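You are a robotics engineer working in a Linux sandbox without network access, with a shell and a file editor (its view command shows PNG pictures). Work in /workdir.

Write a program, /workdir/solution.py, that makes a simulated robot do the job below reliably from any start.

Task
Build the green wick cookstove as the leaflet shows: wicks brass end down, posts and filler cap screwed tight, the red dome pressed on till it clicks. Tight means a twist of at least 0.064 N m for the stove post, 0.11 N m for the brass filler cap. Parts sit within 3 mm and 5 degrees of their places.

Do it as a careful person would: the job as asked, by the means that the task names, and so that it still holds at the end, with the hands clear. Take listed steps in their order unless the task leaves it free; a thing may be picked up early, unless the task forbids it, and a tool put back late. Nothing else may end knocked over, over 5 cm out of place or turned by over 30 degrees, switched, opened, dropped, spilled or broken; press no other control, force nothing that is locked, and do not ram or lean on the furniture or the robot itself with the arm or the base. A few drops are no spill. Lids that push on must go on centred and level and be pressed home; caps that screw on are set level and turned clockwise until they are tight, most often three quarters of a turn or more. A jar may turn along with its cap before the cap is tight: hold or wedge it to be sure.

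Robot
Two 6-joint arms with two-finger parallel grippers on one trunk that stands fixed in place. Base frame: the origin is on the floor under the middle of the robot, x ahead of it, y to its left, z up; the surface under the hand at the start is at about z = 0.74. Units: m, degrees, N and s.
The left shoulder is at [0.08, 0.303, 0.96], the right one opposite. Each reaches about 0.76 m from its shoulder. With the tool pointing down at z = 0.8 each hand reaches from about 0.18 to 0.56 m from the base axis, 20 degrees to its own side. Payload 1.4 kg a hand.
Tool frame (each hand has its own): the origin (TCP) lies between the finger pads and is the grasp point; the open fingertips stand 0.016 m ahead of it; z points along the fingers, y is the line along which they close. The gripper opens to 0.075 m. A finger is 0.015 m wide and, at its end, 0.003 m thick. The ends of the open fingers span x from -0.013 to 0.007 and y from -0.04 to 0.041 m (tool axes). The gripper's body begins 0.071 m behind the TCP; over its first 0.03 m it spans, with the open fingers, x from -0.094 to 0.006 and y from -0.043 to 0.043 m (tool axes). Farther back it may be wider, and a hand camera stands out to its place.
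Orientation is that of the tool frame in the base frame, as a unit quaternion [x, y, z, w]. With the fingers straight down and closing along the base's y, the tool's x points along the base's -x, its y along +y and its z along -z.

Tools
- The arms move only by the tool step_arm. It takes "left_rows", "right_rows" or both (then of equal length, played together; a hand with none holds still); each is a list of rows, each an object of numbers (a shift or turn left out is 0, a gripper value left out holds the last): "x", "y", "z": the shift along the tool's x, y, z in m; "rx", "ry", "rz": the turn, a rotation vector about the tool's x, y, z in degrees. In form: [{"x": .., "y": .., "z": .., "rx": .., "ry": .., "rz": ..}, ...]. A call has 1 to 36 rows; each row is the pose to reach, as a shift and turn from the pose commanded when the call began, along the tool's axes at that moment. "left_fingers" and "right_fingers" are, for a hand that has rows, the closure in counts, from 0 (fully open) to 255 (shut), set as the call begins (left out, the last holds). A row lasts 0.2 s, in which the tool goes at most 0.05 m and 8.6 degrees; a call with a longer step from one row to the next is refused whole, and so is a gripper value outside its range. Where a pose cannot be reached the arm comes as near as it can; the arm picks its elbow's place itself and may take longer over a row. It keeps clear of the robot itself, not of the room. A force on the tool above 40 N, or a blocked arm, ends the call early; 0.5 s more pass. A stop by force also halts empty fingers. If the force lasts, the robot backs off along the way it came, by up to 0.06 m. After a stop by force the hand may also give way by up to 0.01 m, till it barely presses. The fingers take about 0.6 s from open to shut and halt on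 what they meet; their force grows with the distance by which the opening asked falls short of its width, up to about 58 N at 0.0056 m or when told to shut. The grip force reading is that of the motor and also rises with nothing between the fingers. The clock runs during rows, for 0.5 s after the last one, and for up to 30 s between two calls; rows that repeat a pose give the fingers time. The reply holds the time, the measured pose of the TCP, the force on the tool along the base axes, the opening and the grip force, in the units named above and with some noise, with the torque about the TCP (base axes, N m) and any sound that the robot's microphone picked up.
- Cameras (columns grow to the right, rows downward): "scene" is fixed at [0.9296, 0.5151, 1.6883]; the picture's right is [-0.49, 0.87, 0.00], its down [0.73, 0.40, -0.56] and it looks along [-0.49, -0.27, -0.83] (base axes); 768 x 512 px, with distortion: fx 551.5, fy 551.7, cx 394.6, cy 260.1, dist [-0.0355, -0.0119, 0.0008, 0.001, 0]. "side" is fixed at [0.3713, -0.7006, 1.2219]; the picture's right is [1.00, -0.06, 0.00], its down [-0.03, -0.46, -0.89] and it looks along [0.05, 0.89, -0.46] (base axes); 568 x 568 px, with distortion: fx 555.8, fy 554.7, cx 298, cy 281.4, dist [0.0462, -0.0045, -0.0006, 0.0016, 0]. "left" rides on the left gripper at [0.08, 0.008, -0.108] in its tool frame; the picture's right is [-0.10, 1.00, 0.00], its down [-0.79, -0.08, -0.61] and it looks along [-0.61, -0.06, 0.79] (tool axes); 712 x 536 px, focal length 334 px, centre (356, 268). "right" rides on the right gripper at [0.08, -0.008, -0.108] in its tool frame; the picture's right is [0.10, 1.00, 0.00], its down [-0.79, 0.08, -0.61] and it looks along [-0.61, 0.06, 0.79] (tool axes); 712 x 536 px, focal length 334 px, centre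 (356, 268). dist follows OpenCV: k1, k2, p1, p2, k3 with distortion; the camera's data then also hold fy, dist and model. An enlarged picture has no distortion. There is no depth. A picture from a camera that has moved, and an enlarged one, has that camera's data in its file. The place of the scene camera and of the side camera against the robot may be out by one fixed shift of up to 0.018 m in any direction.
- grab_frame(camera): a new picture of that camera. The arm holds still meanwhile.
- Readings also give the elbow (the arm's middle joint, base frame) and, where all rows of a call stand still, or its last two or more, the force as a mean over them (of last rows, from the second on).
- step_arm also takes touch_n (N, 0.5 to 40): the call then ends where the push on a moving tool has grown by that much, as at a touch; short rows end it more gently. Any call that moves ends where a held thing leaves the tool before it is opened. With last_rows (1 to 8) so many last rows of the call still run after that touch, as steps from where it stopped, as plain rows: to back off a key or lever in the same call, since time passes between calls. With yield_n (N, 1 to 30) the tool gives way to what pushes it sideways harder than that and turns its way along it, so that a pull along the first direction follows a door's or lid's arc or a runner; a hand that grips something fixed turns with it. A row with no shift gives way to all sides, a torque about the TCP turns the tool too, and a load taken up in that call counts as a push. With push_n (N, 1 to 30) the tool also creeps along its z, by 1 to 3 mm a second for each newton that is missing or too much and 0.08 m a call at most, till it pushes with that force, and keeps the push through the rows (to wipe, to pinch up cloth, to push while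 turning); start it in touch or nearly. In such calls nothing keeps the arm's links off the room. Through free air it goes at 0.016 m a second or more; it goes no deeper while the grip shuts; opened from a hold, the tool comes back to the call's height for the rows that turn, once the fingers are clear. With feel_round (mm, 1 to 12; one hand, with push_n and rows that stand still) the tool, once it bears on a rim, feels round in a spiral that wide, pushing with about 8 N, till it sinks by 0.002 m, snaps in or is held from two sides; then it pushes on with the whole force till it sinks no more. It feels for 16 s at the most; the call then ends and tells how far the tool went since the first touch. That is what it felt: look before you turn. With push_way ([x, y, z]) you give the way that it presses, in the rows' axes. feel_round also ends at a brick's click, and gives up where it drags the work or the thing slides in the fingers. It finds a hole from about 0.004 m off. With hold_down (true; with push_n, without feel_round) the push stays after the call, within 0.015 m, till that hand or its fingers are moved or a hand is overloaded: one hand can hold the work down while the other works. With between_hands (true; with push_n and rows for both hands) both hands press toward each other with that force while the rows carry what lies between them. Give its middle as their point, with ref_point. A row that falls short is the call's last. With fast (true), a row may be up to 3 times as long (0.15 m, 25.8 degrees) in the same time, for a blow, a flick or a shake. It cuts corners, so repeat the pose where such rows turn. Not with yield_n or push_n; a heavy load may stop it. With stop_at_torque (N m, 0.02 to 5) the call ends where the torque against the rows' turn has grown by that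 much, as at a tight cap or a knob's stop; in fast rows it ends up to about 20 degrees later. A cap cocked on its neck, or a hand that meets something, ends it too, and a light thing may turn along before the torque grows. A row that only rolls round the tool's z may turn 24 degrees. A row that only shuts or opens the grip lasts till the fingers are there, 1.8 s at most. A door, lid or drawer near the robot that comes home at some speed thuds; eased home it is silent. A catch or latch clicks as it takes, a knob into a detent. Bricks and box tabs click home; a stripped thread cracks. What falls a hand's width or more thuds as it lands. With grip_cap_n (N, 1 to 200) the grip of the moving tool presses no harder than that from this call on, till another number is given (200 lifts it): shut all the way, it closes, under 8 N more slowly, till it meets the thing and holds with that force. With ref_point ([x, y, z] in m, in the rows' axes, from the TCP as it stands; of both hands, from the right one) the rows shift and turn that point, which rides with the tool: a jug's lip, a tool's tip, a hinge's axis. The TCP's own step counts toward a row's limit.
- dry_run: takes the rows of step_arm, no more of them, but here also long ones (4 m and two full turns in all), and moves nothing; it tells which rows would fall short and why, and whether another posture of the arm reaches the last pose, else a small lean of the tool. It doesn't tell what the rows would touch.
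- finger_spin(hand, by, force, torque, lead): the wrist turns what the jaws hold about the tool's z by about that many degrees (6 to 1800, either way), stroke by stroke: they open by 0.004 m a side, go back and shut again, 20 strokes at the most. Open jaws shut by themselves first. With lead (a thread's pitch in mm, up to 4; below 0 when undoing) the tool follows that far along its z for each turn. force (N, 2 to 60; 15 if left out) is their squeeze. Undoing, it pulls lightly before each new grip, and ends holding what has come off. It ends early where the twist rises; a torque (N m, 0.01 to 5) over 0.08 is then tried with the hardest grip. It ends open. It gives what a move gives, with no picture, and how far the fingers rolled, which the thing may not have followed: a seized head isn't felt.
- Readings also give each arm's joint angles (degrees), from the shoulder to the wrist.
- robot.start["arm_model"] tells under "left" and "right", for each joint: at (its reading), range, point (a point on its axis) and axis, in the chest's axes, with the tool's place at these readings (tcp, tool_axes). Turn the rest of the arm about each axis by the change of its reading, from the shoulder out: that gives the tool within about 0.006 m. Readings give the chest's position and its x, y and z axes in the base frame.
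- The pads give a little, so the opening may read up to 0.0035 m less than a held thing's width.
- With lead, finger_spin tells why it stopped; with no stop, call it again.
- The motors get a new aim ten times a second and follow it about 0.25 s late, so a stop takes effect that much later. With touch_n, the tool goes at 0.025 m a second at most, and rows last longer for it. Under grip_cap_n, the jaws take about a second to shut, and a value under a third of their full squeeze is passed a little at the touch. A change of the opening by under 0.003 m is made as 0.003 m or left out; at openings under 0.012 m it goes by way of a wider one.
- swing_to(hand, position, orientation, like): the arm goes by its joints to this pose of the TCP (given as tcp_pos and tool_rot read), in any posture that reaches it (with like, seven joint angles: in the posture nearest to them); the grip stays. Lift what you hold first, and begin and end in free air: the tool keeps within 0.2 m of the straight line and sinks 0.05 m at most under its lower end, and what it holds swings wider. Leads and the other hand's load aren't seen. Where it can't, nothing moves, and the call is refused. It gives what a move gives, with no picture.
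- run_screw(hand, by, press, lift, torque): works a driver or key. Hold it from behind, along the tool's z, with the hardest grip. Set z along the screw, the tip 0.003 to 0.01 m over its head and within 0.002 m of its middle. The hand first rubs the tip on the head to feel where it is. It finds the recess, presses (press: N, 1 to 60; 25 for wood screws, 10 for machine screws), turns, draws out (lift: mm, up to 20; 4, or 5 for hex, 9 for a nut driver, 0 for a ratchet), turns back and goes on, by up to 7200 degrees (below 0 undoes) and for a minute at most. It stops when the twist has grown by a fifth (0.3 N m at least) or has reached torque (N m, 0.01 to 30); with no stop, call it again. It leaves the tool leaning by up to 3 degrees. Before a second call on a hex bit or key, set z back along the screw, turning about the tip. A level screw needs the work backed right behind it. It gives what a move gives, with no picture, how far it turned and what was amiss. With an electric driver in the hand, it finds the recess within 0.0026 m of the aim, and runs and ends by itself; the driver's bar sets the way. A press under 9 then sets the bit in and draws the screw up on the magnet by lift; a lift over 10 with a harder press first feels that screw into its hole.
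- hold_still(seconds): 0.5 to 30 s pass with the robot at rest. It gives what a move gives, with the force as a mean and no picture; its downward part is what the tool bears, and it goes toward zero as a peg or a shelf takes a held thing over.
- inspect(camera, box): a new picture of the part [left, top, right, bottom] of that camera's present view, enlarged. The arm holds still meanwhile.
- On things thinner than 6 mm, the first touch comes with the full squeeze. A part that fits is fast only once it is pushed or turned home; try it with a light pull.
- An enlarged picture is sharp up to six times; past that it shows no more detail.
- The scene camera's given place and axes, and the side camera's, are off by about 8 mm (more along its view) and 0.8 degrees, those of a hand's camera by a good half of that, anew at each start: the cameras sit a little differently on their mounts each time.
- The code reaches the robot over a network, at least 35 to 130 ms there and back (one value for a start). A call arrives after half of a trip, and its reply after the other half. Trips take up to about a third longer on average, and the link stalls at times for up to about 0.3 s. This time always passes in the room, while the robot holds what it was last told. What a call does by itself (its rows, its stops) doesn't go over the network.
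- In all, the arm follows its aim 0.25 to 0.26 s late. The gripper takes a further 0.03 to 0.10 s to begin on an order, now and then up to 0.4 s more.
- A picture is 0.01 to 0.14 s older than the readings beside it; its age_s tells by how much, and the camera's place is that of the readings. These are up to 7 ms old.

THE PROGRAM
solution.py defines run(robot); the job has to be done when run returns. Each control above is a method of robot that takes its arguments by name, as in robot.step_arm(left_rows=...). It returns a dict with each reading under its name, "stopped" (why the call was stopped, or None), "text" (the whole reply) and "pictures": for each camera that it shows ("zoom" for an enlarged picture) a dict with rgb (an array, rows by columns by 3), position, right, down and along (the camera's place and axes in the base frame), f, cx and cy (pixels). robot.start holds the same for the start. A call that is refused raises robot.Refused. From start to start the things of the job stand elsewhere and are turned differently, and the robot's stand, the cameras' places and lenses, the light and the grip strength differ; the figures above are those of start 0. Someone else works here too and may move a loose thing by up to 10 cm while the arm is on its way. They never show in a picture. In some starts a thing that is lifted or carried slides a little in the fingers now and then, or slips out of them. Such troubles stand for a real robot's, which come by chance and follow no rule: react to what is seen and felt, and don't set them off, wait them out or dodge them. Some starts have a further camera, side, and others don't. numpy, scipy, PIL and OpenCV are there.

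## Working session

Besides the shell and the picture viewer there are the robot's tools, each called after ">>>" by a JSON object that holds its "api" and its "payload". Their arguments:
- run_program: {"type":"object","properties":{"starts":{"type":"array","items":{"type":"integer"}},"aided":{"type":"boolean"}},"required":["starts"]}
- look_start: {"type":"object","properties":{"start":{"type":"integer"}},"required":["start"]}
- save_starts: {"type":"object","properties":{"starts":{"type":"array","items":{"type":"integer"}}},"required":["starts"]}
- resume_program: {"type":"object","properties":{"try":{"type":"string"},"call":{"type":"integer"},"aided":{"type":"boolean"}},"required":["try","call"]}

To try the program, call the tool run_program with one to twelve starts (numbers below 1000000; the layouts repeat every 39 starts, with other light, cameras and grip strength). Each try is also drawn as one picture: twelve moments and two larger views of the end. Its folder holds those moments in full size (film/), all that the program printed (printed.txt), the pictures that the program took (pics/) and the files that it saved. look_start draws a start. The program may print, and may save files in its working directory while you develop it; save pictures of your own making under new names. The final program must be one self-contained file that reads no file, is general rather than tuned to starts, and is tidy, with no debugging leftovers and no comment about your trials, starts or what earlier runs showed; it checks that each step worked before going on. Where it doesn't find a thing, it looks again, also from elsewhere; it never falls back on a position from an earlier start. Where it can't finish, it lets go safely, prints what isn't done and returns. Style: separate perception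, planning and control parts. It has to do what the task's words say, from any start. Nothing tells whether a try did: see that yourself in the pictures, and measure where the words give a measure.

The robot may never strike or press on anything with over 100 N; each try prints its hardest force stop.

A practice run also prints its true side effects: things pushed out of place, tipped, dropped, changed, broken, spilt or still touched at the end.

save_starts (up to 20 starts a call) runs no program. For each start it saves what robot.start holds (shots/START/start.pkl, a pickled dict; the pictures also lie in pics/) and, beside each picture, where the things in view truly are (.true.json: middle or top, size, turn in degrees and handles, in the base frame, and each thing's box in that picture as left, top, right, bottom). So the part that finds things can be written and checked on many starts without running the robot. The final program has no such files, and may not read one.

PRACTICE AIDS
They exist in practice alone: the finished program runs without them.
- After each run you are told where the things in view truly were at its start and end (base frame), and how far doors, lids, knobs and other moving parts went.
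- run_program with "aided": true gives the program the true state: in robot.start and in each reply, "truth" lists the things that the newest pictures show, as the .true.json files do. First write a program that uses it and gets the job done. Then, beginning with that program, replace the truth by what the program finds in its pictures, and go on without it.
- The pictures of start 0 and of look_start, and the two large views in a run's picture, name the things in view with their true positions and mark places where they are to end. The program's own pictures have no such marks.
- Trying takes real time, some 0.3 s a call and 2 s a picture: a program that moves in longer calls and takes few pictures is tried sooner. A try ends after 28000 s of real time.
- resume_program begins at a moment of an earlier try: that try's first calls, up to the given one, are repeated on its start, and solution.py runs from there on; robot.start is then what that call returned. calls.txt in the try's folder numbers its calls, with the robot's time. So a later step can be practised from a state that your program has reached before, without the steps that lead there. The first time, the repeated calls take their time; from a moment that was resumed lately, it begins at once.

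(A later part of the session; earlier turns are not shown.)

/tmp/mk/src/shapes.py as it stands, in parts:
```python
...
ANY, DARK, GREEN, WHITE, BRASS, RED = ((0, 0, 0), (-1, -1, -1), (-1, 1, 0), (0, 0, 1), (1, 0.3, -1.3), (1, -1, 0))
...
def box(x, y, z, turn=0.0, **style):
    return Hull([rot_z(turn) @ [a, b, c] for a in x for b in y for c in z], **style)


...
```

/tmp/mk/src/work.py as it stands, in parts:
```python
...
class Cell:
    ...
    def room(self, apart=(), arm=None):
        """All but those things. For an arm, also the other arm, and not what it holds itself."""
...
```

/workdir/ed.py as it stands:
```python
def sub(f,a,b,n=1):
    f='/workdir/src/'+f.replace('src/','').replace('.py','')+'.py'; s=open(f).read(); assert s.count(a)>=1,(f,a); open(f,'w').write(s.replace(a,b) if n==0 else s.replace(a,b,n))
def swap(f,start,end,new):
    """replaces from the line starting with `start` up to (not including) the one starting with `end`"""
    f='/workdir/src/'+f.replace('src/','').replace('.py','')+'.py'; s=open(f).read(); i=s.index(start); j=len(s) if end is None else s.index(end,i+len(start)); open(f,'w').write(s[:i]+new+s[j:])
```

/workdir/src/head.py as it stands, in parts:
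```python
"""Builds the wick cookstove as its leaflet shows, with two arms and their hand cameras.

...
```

View /workdir/v/m.png

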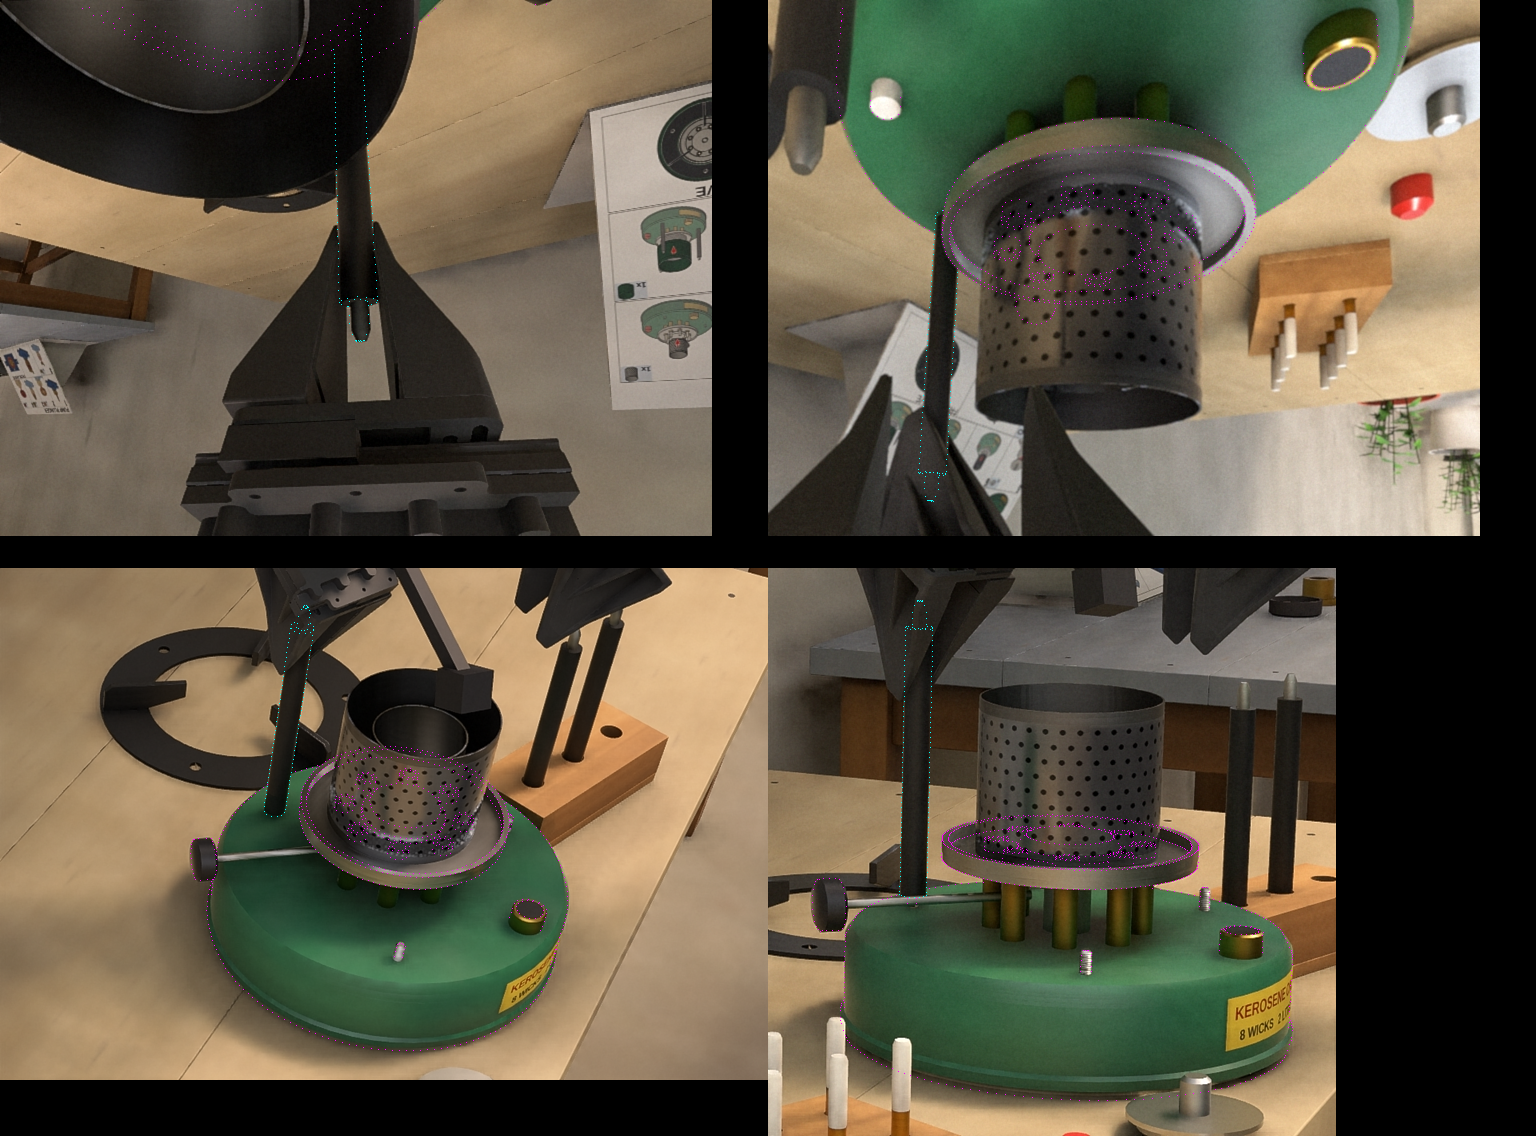

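```bash
cd /workdir && cat src/parts.py; grep -n "^class \|^def \|    def " src/shapes.py
```

```text
from shapes import *
from functools import cached_property, lru_cache

TABLE = 0.74
TUBES = [polar(36.76, 22.5 + 45 * k) for k in range(8)]
STUDS = [polar(87.9, a) for a in (-30, 90, 210)]
FINS = (30, 150, 270)
PEG, NECK, KNOB = polar(92.5, 30), polar(92.5, -90), polar(126, 135)
WICK_HOLES = [(36.0 * x, 40.0 * y) for y in (-0.5, 0.5) for x in (-1.5, -0.5, 0.5, 1.5)]
POST_HOLES = [(44.85 * x, 0.0) for x in (-1, 0, 1)]


def bulk(radius, low, high, at=(0, 0), bore=-1e3, half=(0, 0), turn=0.0):
    """An upright room-taker in mm: a rounded box, a rod or a tube."""
    return np.r_[np.array([at[0], at[1], half[0], half[1], bore, radius, low, high]) * MM, np.radians(turn)]


class Model:
    """How a thing looks and what room it takes. Its origin is the middle of its foot."""

    def __init__(self, name, body, bulks, details=()):
        self.name, self.body, self.details, self.bulks = name, body, list(details), np.array(bulks)
        self.solids = self.body + self.details
        self.height = self.bulks[:, 7].max()
        self.radius = np.max(np.hypot(*self.bulks[:, :2].T) + np.hypot(*self.bulks[:, 2:4].T) + self.bulks[:, 5])
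        self.middle = UP * self.height / 2


def tank_model():
    body = [Lathe([(0, 0, 0), (112.1, 0, -0.3), (114.1, 6.8, -0.5), (114.1, 9.4, -0.5), (112.2, 9.5, 0), (112.2, 47.6, -1),
                   (108.6, 54.7, -1), (99.4, 56.3, -1), (0, 56.3, 0)], GREEN),
            Lathe([(0, 91.4, 0), (64, 91.4, 1), (64, 100.9, 1), (60.7, 100.9, 1), (60.7, 95, 0.5), (25.8, 95, 0.3),
                   (25.8, 98.7, 0.3), (21.8, 104, 1), (0, 104, 0)]),
            Lathe([(0, 56, 0), (42, 56, 0), (42, 91.4, 0), (0, 91.4, 0)], sides=0)]
    details = [Lathe([(0, 55.3, 0), (5.85, 55.3, 1), (5.85, 63.3, -1), (4.85, 64.3, -1), (0, 64.3, 0)], WHITE, PEG),
               Lathe([(0, 55.3, 0), (10.2, 55.3, 0.5), (10.2, 66.5, -1), (9.5, 67.2, -1), (0, 67.2, 0)], BRASS, NECK),
               Spot(8.2, 67.2, (-1, 0, 1), NECK),
               Hull([rot_z(135) @ [r, *(polar(13.4, a) + (0, 74.6))] for r in (121, 130.8) for a in range(0, 360, 30)], DARK, 0.7)]
    for at in TUBES:
        details += [Lathe([(0, 95, 0), (5.96, 95, 0.7), (5.96, 100.9, 1), (0, 100.9, 0)], BRASS, at), Spot(3.9, 100.9, DARK, at)]
    details += [Lathe([(0, 55.3, 0), (2.45, 55.3, 1), (2.45, 66, -1), (1.45, 67, -1), (0, 67, 0)], WHITE, at) for at in STUDS]
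    bulks = [bulk(113, 0, 56), bulk(43, 56, 95), bulk(64, 91, 101), bulk(24, 95, 104), bulk(6, 56, 64.5, PEG), bulk(10.2, 56, 67.2, NECK),
             bulk(3, 71, 78, polar(85, 135), half=(40, 0), turn=135), bulk(5, 61, 88, KNOB, half=(0, 9), turn=135)]
    return Model('tank', body, bulks + [bulk(2.5, 56, 67, at) for at in STUDS], details)


def block_model(name, length, width, height, holes, bore):
    body = box((-length / 2, length / 2), (-width / 2, width / 2), (0, height), crease=1.0)
    return Model(name, [body] + [Spot(bore, height, ANY, at, 0.5) for at in holes], [bulk(0, 0, height, half=(length / 2, width / 2))])


def tube_model(name, radius, height, step=ANY):
    bore = radius - 0.5
    return Model(name, [Lathe([(bore, 0, 1), (radius, 0, 1), (radius, height, 1), (bore, height, 1), (bore, 0, 1)], step)],
                 [bulk(radius + 0.4, 0, height, bore=bore - 0.4)])


def ring_model():
    body = [Lathe([(67.9, 0, 0.5), (105, 0, 0.5), (105, 2.7, 1), (67.9, 2.7, 1), (67.9, 0, 0.5)], DARK)]
    fin = [(71, 2.7), (102.5, 2.7), (102.5, 19.5), (98.4, 24.3), (40.3, 24.3), (40.3, 12.2)]
    details = [Lathe([(4.6, 0, 0), (8, 0, 0), (8, 2.7, 0), (4.6, 2.7, -1), (4.6, 0, 0)], DARK, at, 0, False) for at in STUDS]
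    details += [Hull([rot_z(a) @ [r, y, z] for r, z in fin for y in (-2.3, 2.3)], DARK) for a in FINS]
    return Model('pot ring', body, [bulk(105, 0, 2.7, bore=68)] + [bulk(2.3, 3, 24.3, polar(71.4, a), half=(29, 0), turn=a) for a in FINS], details)


TANK = tank_model()
RING = ring_model()
WICK_BLOCK = block_model('wick block', 150, 84, 35.8, WICK_HOLES, 4.45)
POST_BLOCK = block_model('post block', 144.6, 60.6, 39.8, POST_HOLES, 8.0)
WICK = Model('wick', [Lathe([(0, 0, 0), (2.6, 0, -1), (3.66, 2, -1), (3.66, 39.7, 0.5), (0, 39.7, 0)], BRASS),
                      Lathe([(0, 39.7, 0), (3.9, 39.7, 0), (3.9, 67.7, -1), (3.07, 70, 1), (0, 70, 0)], WHITE)], [bulk(4, 0, 70)])
POST = Model('post', [Lathe([(0, 0, 0), (7, 0, 1), (7, 142, 1), (0, 142, 0)], DARK),
                      Lathe([(0, 142, 0), (3.5, 142, 0.5), (3.5, 151.5, -1), (1.5, 156, 1), (0, 156, 0)])], [bulk(7, 0, 142), bulk(3.5, 142, 156)])
INNER = tube_model('inner sleeve', 28.7, 65)
OUTER = tube_model('outer sleeve', 46.2, 80)
SHIELD = tube_model('heat shield', 59.4, 95, GREEN)
SPREADER = Model('flame spreader', [Lathe([(0, 8, 0), (31, 8, 1), (31, 10.5, 1), (7, 10.5, 0.4), (7, 26, 0.7), (5, 28, 0.7), (0, 28, 0)])],
                 [bulk(31, 0, 10.5), bulk(7, 10.5, 28)])
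CAP = Model('filler cap', [Lathe([(0, 0, 0), (14.1, 0, 1), (14.1, 14.2, -1), (13.3, 15.6, -1), (0, 15.6, 0)], BRASS)], [bulk(14.1, 0, 15.6)])
DOME = Model('red dome', [Lathe([(0, 0, 0), (10.5, 0, 1), (10.5, 16, 0.7), (6, 21.1, 0.7), (0, 21.1, 0)], RED)], [bulk(10.5, 0, 21.1)])
# What stands in the blocks, where, and with how much play (mm).
STOCK = {WICK_BLOCK: (WICK, WICK_HOLES, 0.4), POST_BLOCK: (POST, POST_HOLES, 0.7)}
HOLE_FLOOR = 8.0


def stock_solids(model):
    """The parts that stand in a full block."""
    part, holes, _ = STOCK.get(model, (None, (), 0))
    return [solid.shifted((*at, HOLE_FLOOR)) for at in holes for solid in part.solids]


@lru_cache(maxsize=None)
def hand_solids(width):
    """Generous bodies of the gripper's parts, in the tool's axes, for an opening in whole mm."""
    solids = [box((-94, 6), (-50, 50), (-101, -66))]
    if width < 17:
        solids.append(box((-80, 8), (-width / 2 - 1, width / 2 + 1), (-66, -8)))
    knee = [(8, -1, -13), (8, 8, -13), (-28, -1, -13), (-28, 5, -13)]
    for corners in ([(8, -1, 18), (8, 3, 18), (-7, -1, 18), (-7, 3, 18)], [(8, -1, -66), (8, 34, -66), (-80, -1, -66), (-80, 20, -66)]):
        solids += [Hull([(x, side * (y + width / 2), z) for x, y, z in corners + knee]) for side in (1, -1)]
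    return solids


def finger_outlines(width):
    lines = [([(7, 1.38, 15), (7, 6.56, -13.3), (7, 15.6, -35)], (0, 1, 0)),
             ([(6, 0, 16), (-5.25, 0, 16), (-15.3, 0, 6), (-35.7, 0, -25)], (0, -1, 0)),
             ([(7, 0.2, 13.2), (7, 2, 13.2)], (0, 0, 1))]
    return [Wire([(x, side * (y + width / MM / 2), z) for x, y, z in corners], np.multiply(out, (1, side, 1)), DARK)
            for corners, out in lines for side in (1, -1)]
11:class Edges:
15:    def __init__(self, point, along, out, weight, step):
21:    def __getitem__(self, keep):
24:    def __len__(self):
27:    def moved(self, t):
32:    def join(cls, many):
37:def line_edges(a, b, out, weight, step, gap):
43:class Lathe:
47:    def __init__(self, profile, step=ANY, at=(0, 0), sides=1.0, solid=True):
55:    def shifted(self, shift):
60:    def edges(self, eye, gap):
85:    def hides(self, eye, points):
111:class Spot(Lathe):
114:    def __init__(self, radius, height, step, at=(0, 0), weight=1.0):
117:    def edges(self, eye, gap):
121:class Hull:
124:    def __init__(self, corners, step=ANY, weight=1.0, crease=0.0):
133:    def edges(self, eye, gap):
143:    def hides(self, eye, points):
151:class Wire:
154:    def __init__(self, corners, out, step):
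157:    def edges(self, eye, gap):
160:    def hides(self, eye, points):
164:class Balls:
167:    def __init__(self, balls):
170:    def hides(self, eye, points):
178:def box(x, y, z, turn=0.0, **style):
182:def polar(radius, degrees):
186:def hidden_by(bodies, eye, points):
```

```bash
cd /workdir && sed -n 121,194p src/shapes.py
```

```text
class Hull:
    """A convex solid given by its corners in mm."""

    def __init__(self, corners, step=ANY, weight=1.0, crease=0.0):
        self.corners = np.array(corners, float) * MM
        self.step, self.weight, self.crease = np.array(step, float), weight, crease
        hull = ConvexHull(self.corners)
        self.planes = hull.equations
        self.lines = [(np.intersect1d(hull.simplices[i], hull.simplices[k]), i, k)
                      for i, around in enumerate(hull.neighbors) for k in around
                      if i < k and self.planes[i, :3] @ self.planes[k, :3] < 0.9999]

    def edges(self, eye, gap):
        facing = self.planes[:, :3] @ eye + self.planes[:, 3] > 0
        found = []
        for ends, i, k in self.lines:
            outline = facing[i] != facing[k]
            weight = self.weight if outline else self.crease * facing[i]
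            if weight:
                found.append(line_edges(*self.corners[ends], self.planes[i, :3] + self.planes[k, :3], weight, self.step * outline, gap))
        return found

    def hides(self, eye, points):
        d = eye - points
        rate = d / np.linalg.norm(d, axis=1)[:, None] @ self.planes[:, :3].T
        t = -(points @ self.planes[:, :3].T + self.planes[:, 3]) / np.where(rate == 0, 1e-12, rate)
        enter, leave = np.where(rate < 0, t, 0).max(axis=1), np.where(rate >= 0, t, np.inf).min(axis=1)
        return (leave > enter + 0.7 * MM) & (enter < np.linalg.norm(d, axis=1))


class Wire:
    """A chain of straight outline edges (corners in mm) that hides nothing."""

    def __init__(self, corners, out, step):
        self.corners, self.out, self.step = np.array(corners, float) * MM, np.array(out, float), step

    def edges(self, eye, gap):
        return [line_edges(a, b, self.out, 1.0, self.step, gap / 2) for a, b in zip(self.corners, self.corners[1:])]

    def hides(self, eye, points):
        return np.zeros(len(points), bool)


class Balls:
    """Round bodies, each given as (x, y, z, radius), that hide things and show no edges."""

    def __init__(self, balls):
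        self.middles, self.radii = balls[:, :3], balls[:, 3]

    def hides(self, eye, points):
        rays, middles = points - eye, self.middles - eye
        lengths = np.linalg.norm(rays, axis=1)[:, None]
        ahead = rays @ middles.T / lengths
        nearest = np.clip(ahead, 0, lengths)
        return np.any(np.sum(middles ** 2, axis=1) - 2 * ahead * nearest + nearest ** 2 < self.radii ** 2, axis=1)


def box(x, y, z, turn=0.0, **style):
    return Hull([rot_z(turn) @ [a, b, c] for a in x for b in y for c in z], **style)


def polar(radius, degrees):
    return radius * np.array([np.cos(np.radians(degrees)), np.sin(np.radians(degrees))])


def hidden_by(bodies, eye, points):
    """Which points lie behind any of the bodies, each given as (solids, pose)."""
    hidden = np.zeros(len(points), bool)
    for solids, t in bodies:
        back = inv(t)
        e, p = apply(back, eye), apply(back, points)
        for solid in solids:
            hidden |= solid.hides(e, p)
    return hidden
```

```bash
cd /workdir && cat > /tmp/e1.py <<'E'
from ed import *
sub('parts','''for a in range(0, 360, 30)], DARK, 0.7)]
''','''for a in range(0, 360, 30)], DARK, 0.7),
               box((43, 120), (-3.5, 3.5), (71, 78.2), 135, weight=0)]
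''')
sub('head','with two arms and their hand cameras.','with two arms, their hand cameras and the cameras in the room.')
E
python /tmp/e1.py && python build.py devrec exp0 && rm -rf /tmp/mk && mkdir /tmp/mk && cp -r src build.py mock.py /tmp/mk/ && cd /tmp/mk && (OMP_NUM_THREADS=1 OPENBLAS_NUM_THREADS=1 nohup nice python mock.py $(seq 117 155) > out.txt 2>&1 &)
```

```text
2617 solution.py
```

>>> {"api": "run_program", "payload": {"starts": [148,104]}}

```text
start 148: the program ran to its end; ended at 235 s after 147 calls; force stops 0; side effects: none; picture: runs/037_start148/film.png
truly, at the start (base frame, m): green stove tank middle [0.679, 0.152, 0.792], turned -11.0 degrees; stove wick middle [0.512, 0.444, 0.783], turned -101.0 degrees; stove wick middle [0.505, 0.408, 0.783], turned -101.0 degrees; stove wick middle [0.498, 0.373, 0.783], turned -101.0 degrees; stove wick middle [0.491, 0.338, 0.783], turned -101.0 degrees; stove wick middle [0.551, 0.436, 0.783], turned -101.0 degrees; stove wick middle [0.544, 0.401, 0.783], turned -101.0 degrees; stove wick middle [0.537, 0.365, 0.783], turned -101.0 degrees; stove wick middle [0.53, 0.33, 0.783], turned -101.0 degrees; inner burner sleeve middle [0.635, 0.523, 0.772], turned -4.0 degrees; outer burner sleeve middle [0.742, 0.589, 0.78], turned 82.0 degrees; green heat shield middle [0.681, 0.386, 0.787], turned 147.0 degrees; flame spreader middle [0.467, 0.191, 0.754], turned -14.0 degrees; black pot ring middle [0.745, -0.197, 0.752], turned 108.0 degrees; stove post middle [0.51, -0.141, 0.826], turned -95.0 degrees; stove post middle [0.506, -0.185, 0.826], turned -95.0 degrees
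truly, at the end (base frame, m): green stove tank middle [0.527, 0.157, 0.792], turned -29.0 degrees; stove wick middle [0.512, 0.444, 0.783], turned -101.0 degrees; stove wick middle [0.505, 0.408, 0.783], turned -101.0 degrees; stove wick middle [0.498, 0.373, 0.783], turned -101.0 degrees; stove wick middle [0.491, 0.338, 0.783], turned -101.0 degrees; stove wick middle [0.551, 0.436, 0.783], turned -101.0 degrees; stove wick middle [0.544, 0.401, 0.783], turned -101.0 degrees; stove wick middle [0.537, 0.365, 0.783], turned -101.0 degrees; stove wick middle [0.53, 0.33, 0.783], turned -101.0 degrees; inner burner sleeve middle [0.635, 0.523, 0.772], turned -4.0 degrees; outer burner sleeve middle [0.742, 0.589, 0.78], turned 82.0 degrees; green heat shield middle [0.681, 0.386, 0.787], turned 147.0 degrees; flame spreader middle [0.469, 0.602, 0.754], turned 46.0 degrees; black pot ring middle [0.745, -0.197, 0.752], turned 108.0 degrees; stove post middle [0.51, -0.141, 0.826], turned -95.0 degrees; stove post middle [0.506, -0.185, 0.826], turned -95.0 degrees
Stopped because no arm can take the red dome to its place. Not done: red dome, filler cap, wick, wick, wick, wick, wick, wick, wick, wick, inner sleeve, flame spreader, outer sleeve, post, post, post, heat shield, pot ring

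start 104: the program ran to its end; ended at 1637 s after 1178 calls; force stops 0; side effects: none; picture: runs/037_start104/film.png
truly, at the start (base frame, m): green stove tank middle [0.542, 0.201, 0.792], turned -88.0 degrees; stove wick middle [0.475, 0.478, 0.783], turned -114.0 degrees; stove wick middle [0.46, 0.445, 0.783], turned -114.0 degrees; stove wick middle [0.446, 0.412, 0.783], turned -114.0 degrees; stove wick middle [0.431, 0.379, 0.783], turned -114.0 degrees; stove wick middle [0.512, 0.461, 0.783], turned -114.0 degrees; stove wick middle [0.497, 0.428, 0.783], turned -114.0 degrees; stove wick middle [0.482, 0.396, 0.783], turned -114.0 degrees; stove wick middle [0.467, 0.363, 0.783], turned -114.0 degrees; inner burner sleeve middle [0.388, 0.584, 0.772], turned 174.0 degrees; outer burner sleeve middle [0.592, 0.628, 0.78], turned 71.0 degrees; green heat shield middle [0.654, 0.424, 0.787], turned -16.0 degrees; flame spreader middle [0.352, 0.213, 0.754], turned -100.0 degrees; black pot ring middle [0.648, -0.096, 0.752], turned 6.0 degrees; stove post middle [0.412, -0.071, 0.826], turned -109.0 degrees; stove post middle [0.397, -0.114, 0.826], turned -109.0 degrees
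truly, at the end (base frame, m): green stove tank middle [0.434, 0.102, 0.792], turned -50.0 degrees; stove wick middle [0.398, 0.09, 0.83], turned -170.0 degrees; stove wick middle [0.417, 0.07, 0.83], turned -161.0 degrees; stove wick middle [0.445, 0.066, 0.83], turned -170.0 degrees; stove wick middle [0.467, 0.085, 0.83], turned -150.0 degrees; stove wick middle [0.402, 0.119, 0.83], turned -161.0 degrees; stove wick middle [0.423, 0.137, 0.83], turned -153.0 degrees; stove wick middle [0.451, 0.135, 0.83], turned -161.0 degrees; stove wick middle [0.469, 0.113, 0.83], turned -130.0 degrees; inner burner sleeve middle [0.434, 0.103, 0.867], turned 105.0 degrees; outer burner sleeve middle [0.435, 0.102, 0.875], turned 7.0 degrees; green heat shield middle [0.435, 0.102, 0.882], turned -60.0 degrees; flame spreader middle [0.434, 0.102, 0.906], turned -110.0 degrees; black pot ring middle [0.434, 0.103, 0.95], turned 70.0 degrees; stove post middle [0.449, 0.015, 0.873], turned -98.0 degrees; stove post middle [0.351, 0.132, 0.873], turned -70.0 degrees
```

```bash
cd /workdir; python rep.py 037 | cut -c1-900; cat /tmp/mk/out.txt | cut -c1-260
```

```text
== runs/037_start104 
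117 (0) done 18 tank 426 69 -65 in 142 tow t23  stage dc lean doR16/R28 caL16/L20 wi20 iL16 spL16 oL24 poL32/L20/R20 shL24 riR24 twist 39/95 14/120 14/120 14/120 calls 684 pics 250 1002s cpu 50
118 (1) done 18 tank 420 -18 -100 in 138 tow t27  stage c lean caL16/L20 doR24 wi20 iL20 spL20 oL28 poR24/R20/R16 shL32 riR16 twist 24/45 24/120 14/120 14/120 calls 716 pics 248 1030s cpu 53
119 (2) done 18 tank 481 52 -80 in 97 tow t27  stage dc lean doR16/R24 caL16/L20 wi24 iL40 spL20 oL28 poL40/R28/R20 shL40 riR28 twist 39/120 44/120 14/120 14/120 calls 683 pics 249 1011s cpu 58
120 (3) done 18 tank 446 38 -155 in 99 tow t35  stage dc lean doL16/L24 caL20/L20 wi20 iL16 spL16 oL40 poL40/R24/R16 shL28 riR20 twist 39/115 14/120 19/120 14/120 calls 682 pics 247 1011s cpu 58
121 (4) done 18 tank 435 30 -129 in 95 tow t23  stage s lean spL16/L16 doR24 caR24 wi20 iL16 oL20 poR32/R24/R16 shL24 riR20 twist 39/120 14/120 24/120 14/120 calls 659 pics 238 970s cpu 65
122 (5) done 18 tank 416 71 -103 in 140 tow t23  stage sr lean spR16/R24 doR20 caL20 wi16 iL16 oL20 poR32/R32/R16 shL20 riR12/L28 twist 24/50 19/120 14/120 14/120 calls 697 pics 254 1006s cpu 55
123 (6) done 18 tank 444 155 145 in 114 tow t19  stage sdcr lean spL20/L20 doL16/L20 caL16/L12 wi16 iL16 oL28 poL20/L20/L16 shL24 riR28/L24 twist 14/60 14/120 14/120 14/120 calls 740 pics 273 1067s cpu 58
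124 (7) done 18 tank 473 111 -91 in 102 tow t23p43p15  stage sdcpr lean spL20/L20 doL16/R28 caR20/R24 wi20 iL16 oL20 poR20/L28/L40/R20 shL28 riR36/R44 twist 39/120 34/120 14/120 14/120 calls 777 pics 281 1107s cpu 65
125 (8) done 18 tank 498 82 -124 in 71 tow t27p31  stage sdcss lean spL16/L20 doL16/L20 caL20/L20 wi24 iL24 oL48/L24 poL44/L36/R20 shL52/L32 riR44 twist 39/120 14/120 34/60 14/120 calls 785 pics 287 1163s cpu 71
126 (9) done 18 tank 469 32 -148 in 94 tow t27  stage s lean spL16/L20 doR20 caR24 wi24 iL20 oL24 poR44/R24/R16 shL32 riR24 twist 39/120 14/120 24/120 14/120 calls 680 pics 238 995s cpu 49
127 (10) done 18 tank 427 97 180 in 143 tow t19  stage c lean caL20/L24 doR20 wi20 iL16 spL16 oL24 poL36/R24/R20 shL20 riR28 twist 29/65 14/120 14/120 14/120 calls 677 pics 244 990s cpu 52
128 (11) done 18 tank 414 55 -96 in 127 tow t27  stage s lean spR16/R24 doR24 caL20 wi20 iL16 oL20 poR32/R28/R16 shL24 riR36 twist 14/25 19/120 14/120 14/120 calls 750 pics 259 1052s cpu 54
129 (12) done 18 tank 446 50 -76 in 115 tow t27  stage sd lean spR16/R28 doR12/R28 caL24 wi20 iL16 oL32 poL32/R28/R16 shL36 riR28 twist 39/120 24/120 14/120 14/120 calls 701 pics 243 1029s cpu 75
130 (13) done 18 tank 473 106 -128 in 91 tow t23  stage scsp lean spR20/L28 caR16/L20 doR36 wi20 iL16 oL48/L20 poR20/L16/R36/R20 shL40 riR36 twist 39/120 14/120 29/80 14/120 calls 755 pics 272 1088s cpu 59
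131 (14) done 18 tank 503 106 -166 in 78 tow t27t23t23p31  stage dcss lean doL24/L24 caL16/L24 wi24 iL20 spL20 oL52/L28 poL40/R32/L24 shL44/L32 riR36 twist 44/110 29/120 34/110 14/120 calls 786 pics 273 1181s cpu 69
132 (15) done 18 tank 417 27 -170 in 139 tow t19  stage dc lean doL16/L20 caR16/R24 wi20 iL16 spL16 oL28 poL28/R16/R16 shL24 riR16 twist 44/120 14/120 14/120 14/120 calls 670 pics 249 996s cpu 54
133 (16) done 18 tank 521 55 -77 in 82 tow t27p31p23  stage sdcp lean spL24/L24 doR20/R36 caL16/L24 wi28 iL24 oL44 poR24/L36/R36/R24 shL40 riR36 twist 39/115 44/90 14/120 24/115 calls 802 pics 272 1155s cpu 78
134 (17) done 18 tank 415 32 -66 in 146 tow t23  stage dc lean doR16/R24 caR16/R20 wi20 iL16 spR20 oL32 poL32/R20/R16 shL24 riR16 twist 14/30 19/120 14/120 14/120 calls 758 pics 268 1069s cpu 59
135 (18) done 18 tank 445 70 148 in 113 tow t15  stage sdc lean spL16/L16 doR24/R24 caL16/L12 wi20 iL16 oL24 poL36/L28/R20 shL24 riR48 twist 14/55 29/120 14/120 14/120 calls 732 pics 263 1049s cpu 60
136 (19) done 18 tank 447 59 -157 in 112 tow t27  stage s lean spL16/L16 doR16 caL28 wi20 iL16 oL20 poR44/R20/R20 shL28 riR24 twist 39/110 14/120 19/120 14/120 calls 672 pics 238 997s cpu 56
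137 (20) done 18 tank 417 54 59 in 132 tow t23  stage sdc lean spR16/R20 doR16/L24 caR16/R24 wi20 iL16 oL20 poR36/R20/R16 shL24 riR24 twist 14/55 14/120 14/120 14/120 calls 741 pics 265 1066s cpu 62
138 (21) done 18 tank 518 138 -107 in 91 tow t23p47p35p15  stage sspsr lean spL24/L24 doR32 caL24 wi24 iL20 oL48/L24 poR32/L16/L40/R32 shL48/L32 riR32/L40 twist 39/120 14/120 34/50 14/120 calls 826 pics 293 1170s cpu 72
139 (22) done 18 tank 475 108 -145 in 95 tow t35p27  stage ssp lean spL16/L16 doR20 caL20 wi20 iL20 oL72/L20 poR24/L16/R32/R24 shL24 riR32 twist 39/115 14/120 24/95 14/120 calls 731 pics 261 1054s cpu 64
140 (23) done 18 tank 424 46 -167 in 102 tow t23  stage sds lean spL16/L16 doR16/R16 caL20 wi20 iL16 oL48/L20 poR40/R16/R16 shL24 riR16 twist 39/105 14/120 14/120 14/120 calls 687 pics 255 1012s cpu 66
141 (24) done 18 tank 446 -31 -119 in 101 tow t27  stage dc lean doL16/L28 caL16/L20 wi28 iL24 spR20 oL28 poR24/R24/R16 shL36 riR20 twist 39/120 14/120 24/120 14/120 calls 707 pics 248 1036s cpu 62
142 (25) done 18 tank 465 100 -90 in 87 tow t23p27  stage sdp lean spL16/L16 doR24/R28 caR24 wi20 iL20 oL40 poR20/L24/R40/R20 shL24 riL40 twist 39/115 29/120 14/120 14/120 calls 720 pics 259 1044s cpu 56
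143 (26) done 18 tank 431 124 -114 in 110 tow t19p27  stage sdc lean spL16/L16 doR16/R24 caL20/L20 wi20 iL16 oL36 poL28/L24/R20 shL32 riL32 twist 34/90 14/120 14/120 14/120 calls 726 pics 261 1044s cpu 55
144 (27) done 18 tank 455 143 -110 in 131 tow t19p23  stage cr lean caL20/L20 doR32 wi20 iL16 spL16 oL28 poL24/L24/L16 shL36 riR16/L28 twist 39/120 14/120 19/120 14/120 calls 704 pics 249 1023s cpu 52
145 (28) done 18 tank 430 55 -90 in 146 tow t19  stage dc lean doL24/R20 caL16/L20 wi20 iL16 spL16 oL28 poL32/L24/R16 shL24 riR24 twist 34/90 24/120 14/120 14/120 calls 685 pics 247 993s cpu 73
146 (29) done 18 tank 433 57 -109 in 106 tow t19  stage dc lean doL24/R20 caR16/R24 wi20 iL16 spL16 oL24 poR32/L28/R16 shL24 riR40 twist 39/120 14/120 29/110 14/120 calls 689 pics 250 1002s cpu 56
147 (30) done 18 tank 416 64 -93 in 157 tow t27  stage s lean spL20/L20 doR20 caL20 wi20 iL16 oL20 poL32/L24/R16 shL20 riR24 twist 19/30 14/120 14/120 14/120 calls 733 pics 255 1014s cpu 52
148 (31) done 18 tank 524 159 -1 in 87 tow t31t27p43p31 HANDOVER stage sdspp lean spL16/L20 doR36/L24 caR32 wi24 iL36 oL68/L24 poR32/L16/R32/L32/R32 shL36 riR44 twist 14/60 14/120 34/70 14/120 calls 879 pics 292 1234s cpu 118
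149 (32) done 18 tank 415 39 -56 in 133 tow t23  stage dc lean doR16/R24 caL16/L24 wi20 iL16 spL16 oL40 poL36/R20/R16 shL24 riR20 twist 34/75 14/120 14/120 14/120 calls 702 pics 253 1038s cpu 54
150 (33) done 18 tank 416 5 -108 in 148 tow t19  stage  lean doR20 caL20 wi20 iL16 spL16 oL20 poR24/R24/R16 shL24 riR28 twist 24/45 29/120 14/120 14/120 calls 680 pics 237 962s cpu 47
151 (34) done 18 tank 482 229 -101 in 105 tow t19p51p23p19  stage sdsr lean spL20/L20 doR32/L12 caL28 wi20 iL20 oL64/L20 poL28/L24/L16 shL28 riR44/L20 twist 39/120 14/120 19/120 14/120 calls 763 pics 271 1137s cpu 70
152 (35) done 18 tank 480 31 -147 in 93 tow t27  stage s lean spL20/L20 doR20 caL24 wi24 iL20 oL36 poR44/R24/R16 shL32 riR24 twist 39/120 14/120 29/120 14/120 calls 679 pics 237 994s cpu 50
153 (36) done 18 tank 415 12 -131 in 141 tow t23  stage s lean spL16/L16 doR8 caL20 wi20 iL16 oL20 poR28/R20/R16 shL28 riR16 twist 39/120 14/120 14/120 14/120 calls 645 pics 236 946s cpu 54
154 (37) done 18 tank 442 61 -60 in 163 tow t27  stage c lean caL16/L24 doL24 wi20 iL16 spL16 oL28 poL24/L16/R20 shL28 riR24 twist 24/35 19/120 14/120 14/120 calls 722 pics 255 1036s cpu 52
155 (38) done 18 tank 438 90 -88 in 103 tow t23p27  stage sdcs lean spL20/L20 doR20/R24 caR16/L20 wi20 iL16 oL60/L20 poL40/R36/R20 shL20 riR48 twist 39/115 19/120 14/120 14/120 calls 741 pics 269 1099s cpu 68Traceback (most recent call last):
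  File "/workdir/rep.py", line 13, in <module>
    if float(k[2])<.5 and int(k[3])>25: line+=' ?%s:%s'%(k[1].split()[-1][:3],k[2][1:])
             ~^^^
TypeError: 'NoneType' object is not subscriptable
```

View /workdir/runs/037_start148/film.png

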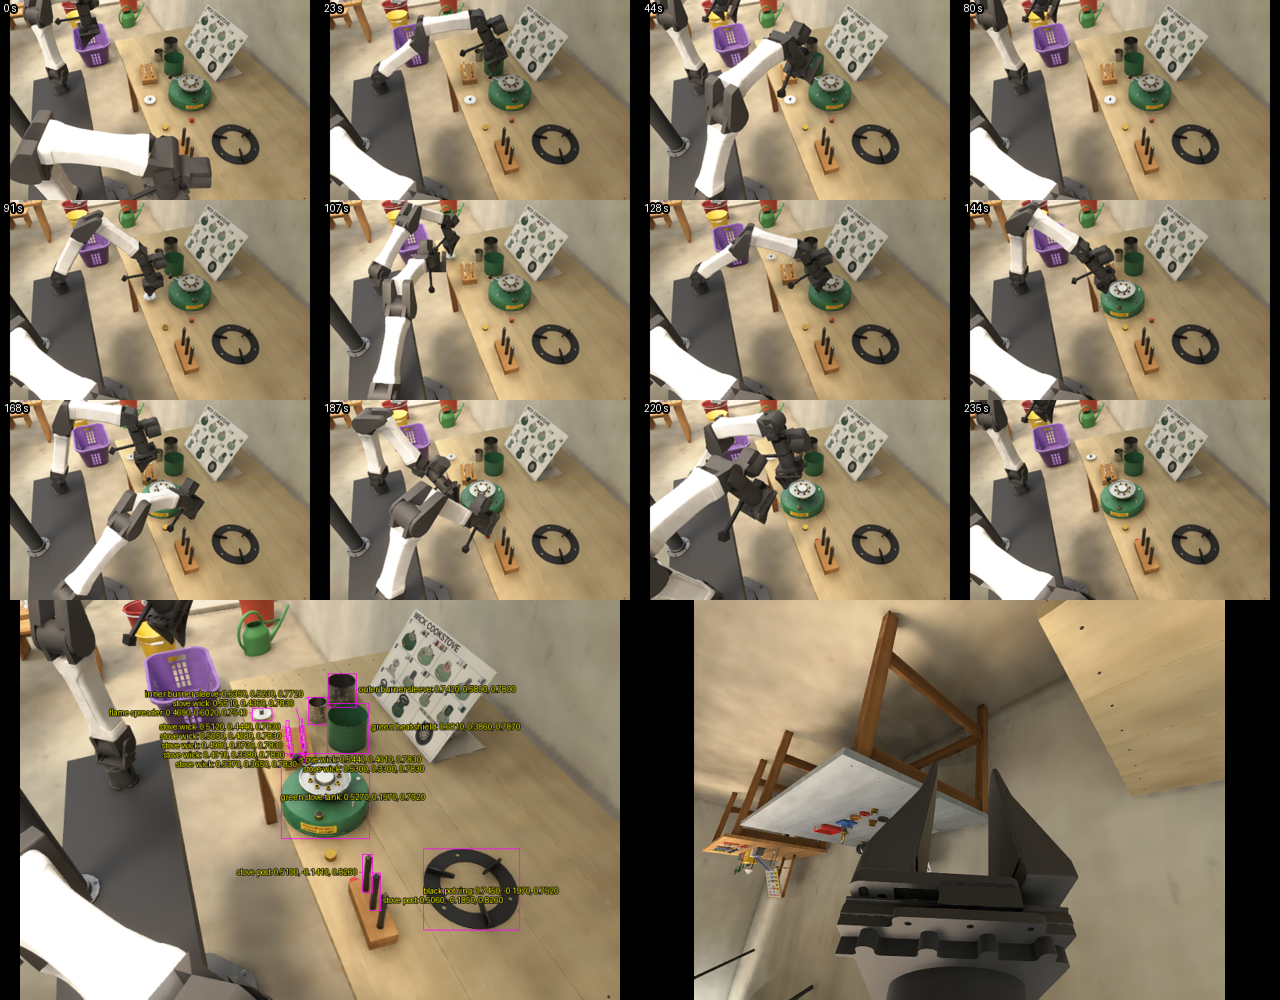

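```bash
cd /workdir && sed -i "s|k=re.match(r'obs (.\*) f\\\\d+ score (\[\\\\d.-\]+) n(\\\\d+)',r)|k=re.match(r'obs (.*) f\\\\d+ ([\\\\d.-]+)/\\\\S+ n(\\\\d+)',r)|; s|k\[1\].split()\[-1\]\[:3\]|k[1].split()[-2][:3]+k[1].split()[-1][0]|" rep.py && python rep.py 037 | cut -c1-1200
```

```text
== runs/037_start104 
 [33 STAGE flame spreader [0.36 0.3 ]] |33 flame spreader L 0.09 16 -20 -> 0.4 0.9 0.2
 [61 STAGE red dome [0.36 0.46]] |61 red dome L 0.39 16 -30 -> 0.3 0.2 0.2
 [90 STAGE filler cap [ 0.5  -0.18]] |90 filler cap R 0.44 16 40 -> 0.4 0.4 0.3
 [125 TOW tank left [  0. -92.] 19 [(([0.54, 0.2 ]), -88), (([0.43, 0.1 ]), -49)]] [144 FOUND AGAIN tank [432.71 102.75] [432.05 100.5 ]] [144 TOWED [1.45 3.61 0.   0.   0.   0.03] [0.43 0.1 ] -49] |144 red dome L 1.72 16 30 [179 HOP red dome 0.9] -> 0.2 -0.1 0.2
 |203 filler cap R 0.49 16 20 -> 0.1 4.4 0.5
 [235 TWIST filler cap right 44 0.02 120 ] -> 0.6 0.6 0.3 screwed 777 [0.6  0.74 0.28]-0.01][][0.25 0.16 0.22][0.28 0.19 0.23]
 |302 wick L 0.3 16 6 -> 0.5 -0.1 0.1 |332 wick L 0.4 20 16 -> 0.5 -0.0 0.2 |360 wick L 0.41 16 6 -> 0.2 -0.1 0.3 |389 wick L 0.48 16 16 -> 0.6 -0.1 0.2 |417 wick L 0.49 16 6 -> 0.4 -0.0 0.2 |448 wick L 0.32 20 26 -> 0.4 -0.1 0.1
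 |476 wick L 0.32 16 16 -> 0.1 -0.1 0.2 |506 wick L 0.25 16 16 -> 0.4 -0.1 0.1 |535 inner sleeve L 0.06 16 40 -> 0.9 -0.0 0.6
 |564 flame spreader L 0.12 16 0 ?sleL:.46 -> 0.9 -0.6 0.1
 |593 outer sleeve L 2.77 44 20 -> 2.1 -0.3 0.2
 [625 TOW pot ring right [-81.  47.] 27 [(([ 0.65, -0.09]), 6), (([ 0.61, -0.09]), 9)]] [643 FOUND AGAIN pot ring [623.94 -71.36] [622.46 -71.03]] [643 TOWED [15.46 14.91  0.    0.    0.   11.22] [ 0.62 -0.07] 20] [643 TOW pot ring right [-81.  47.] 23 [(([ 0.62, -0.07]), 20), (([ 0.59, -0.07]), 29)]] [660 FOUND AGAIN pot ring [589.31 -90.15] [587.08 -91.13]] [660 TOWED [ -8.25 -18.04   0.     0.     0.   -12.13] [ 0.59 -0.09] 17] [660 TOW pot ring left [-81.  47.] 27 [(([ 0.59, -0.09]), 17), (([ 0.58, -0.09]), 17)]] [678 FOUND AGAIN pot ring [ 576.91 -102.86] [ 573.51 -105.72]] [678 TOWED [ -8.43 -15.42   0.     0.     0.   -11.09] [ 0.58 -0.1 ] 6] |678 post L 1.17 32 -39 [700 SLID post [0.   0.03 1.31 1.39 1.28]] -> 0.7 2.1 0.3
 [723 TWIST post left 14 0.1 120 ] -> 0.8 -0.5 0.3 screwed 1104 [ 1.   -0.52  0.37][0.01][0.04][0.02][0.12][0.12 0.14 0.18]
 |807 post R 0.49 24 21 [845 HOP post 0.0] -> 0.4 2.6 0.0
 [881 TWIST post left 14 0.1 120 ] -> 0.4 -0.4 0.1 screwed 1134 [ 0.42 -0.28  0.14][0.03][][0.17 0.13 0.16][0.22 0.18 0.04]
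 |970 post R 0.25 24 31 -> 0.5 2.2 0.1
 [1006 TWIST post left 14 0.1 120 ] -> 0.5 -0.8 0.1 screwed 1132 [ 0.83 -1.3   0.15][0.02][][0.1  0.18 0.15][0.09 0.17 0.15]
 |1108 heat shield L 2.02 40 0 -> 1.6 -0.5 0.4
 |1141 pot ring R 1.75 28 -24 -> 1.1 -0.5 0.1

== runs/037_start148 Stopped because no arm can take the red dome to its place. Not done: red dome, filler cap, wick, wick, wick, wick, wick, wick, wick, wick, inner sleeve, flame spreader, outer sleeve, post, post, post, heat shield, pot ring
 [33 STAGE flame spreader [0.47 0.6 ]] |33 flame spreader L 0.12 16 -20 -> 0.4 0.7 0.2
 [62 TOW tank left [-76. -44.] 27 [(([0.68, 0.15]), -11), (([0.52, 0.15]), -30)]] [81 FOUND AGAIN tank [526.69 157.67] [529.81 156.49]] [81 TOWED [6.47 9.25 0.   0.   0.   1.59] [0.53 0.16] -29] [81 STAGE red dome [ 0.47 -0.06]] |81 red dome R 2.21 40 20 -> 2.5 -0.3 0.3
 |113 red dome L 2.57 28 -40 [126 TROUBLE the red dome slipped out of the fingers] [135 FOUND AGAIN red dome [507.4  -96.37] [493.57 -34.84]] [135 TROUBLE no arm can take the red dome to its place] [137 TROUBLE no arm can take the red dome to its place] [139 TROUBLE no arm can take the red dome to its place] [141 TROUBLE no arm can take the red dome to its place] [143 TROUBLE no arm can take the red dome to its place] [145 EXCEPTION Traceback (most recent call last):]
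```

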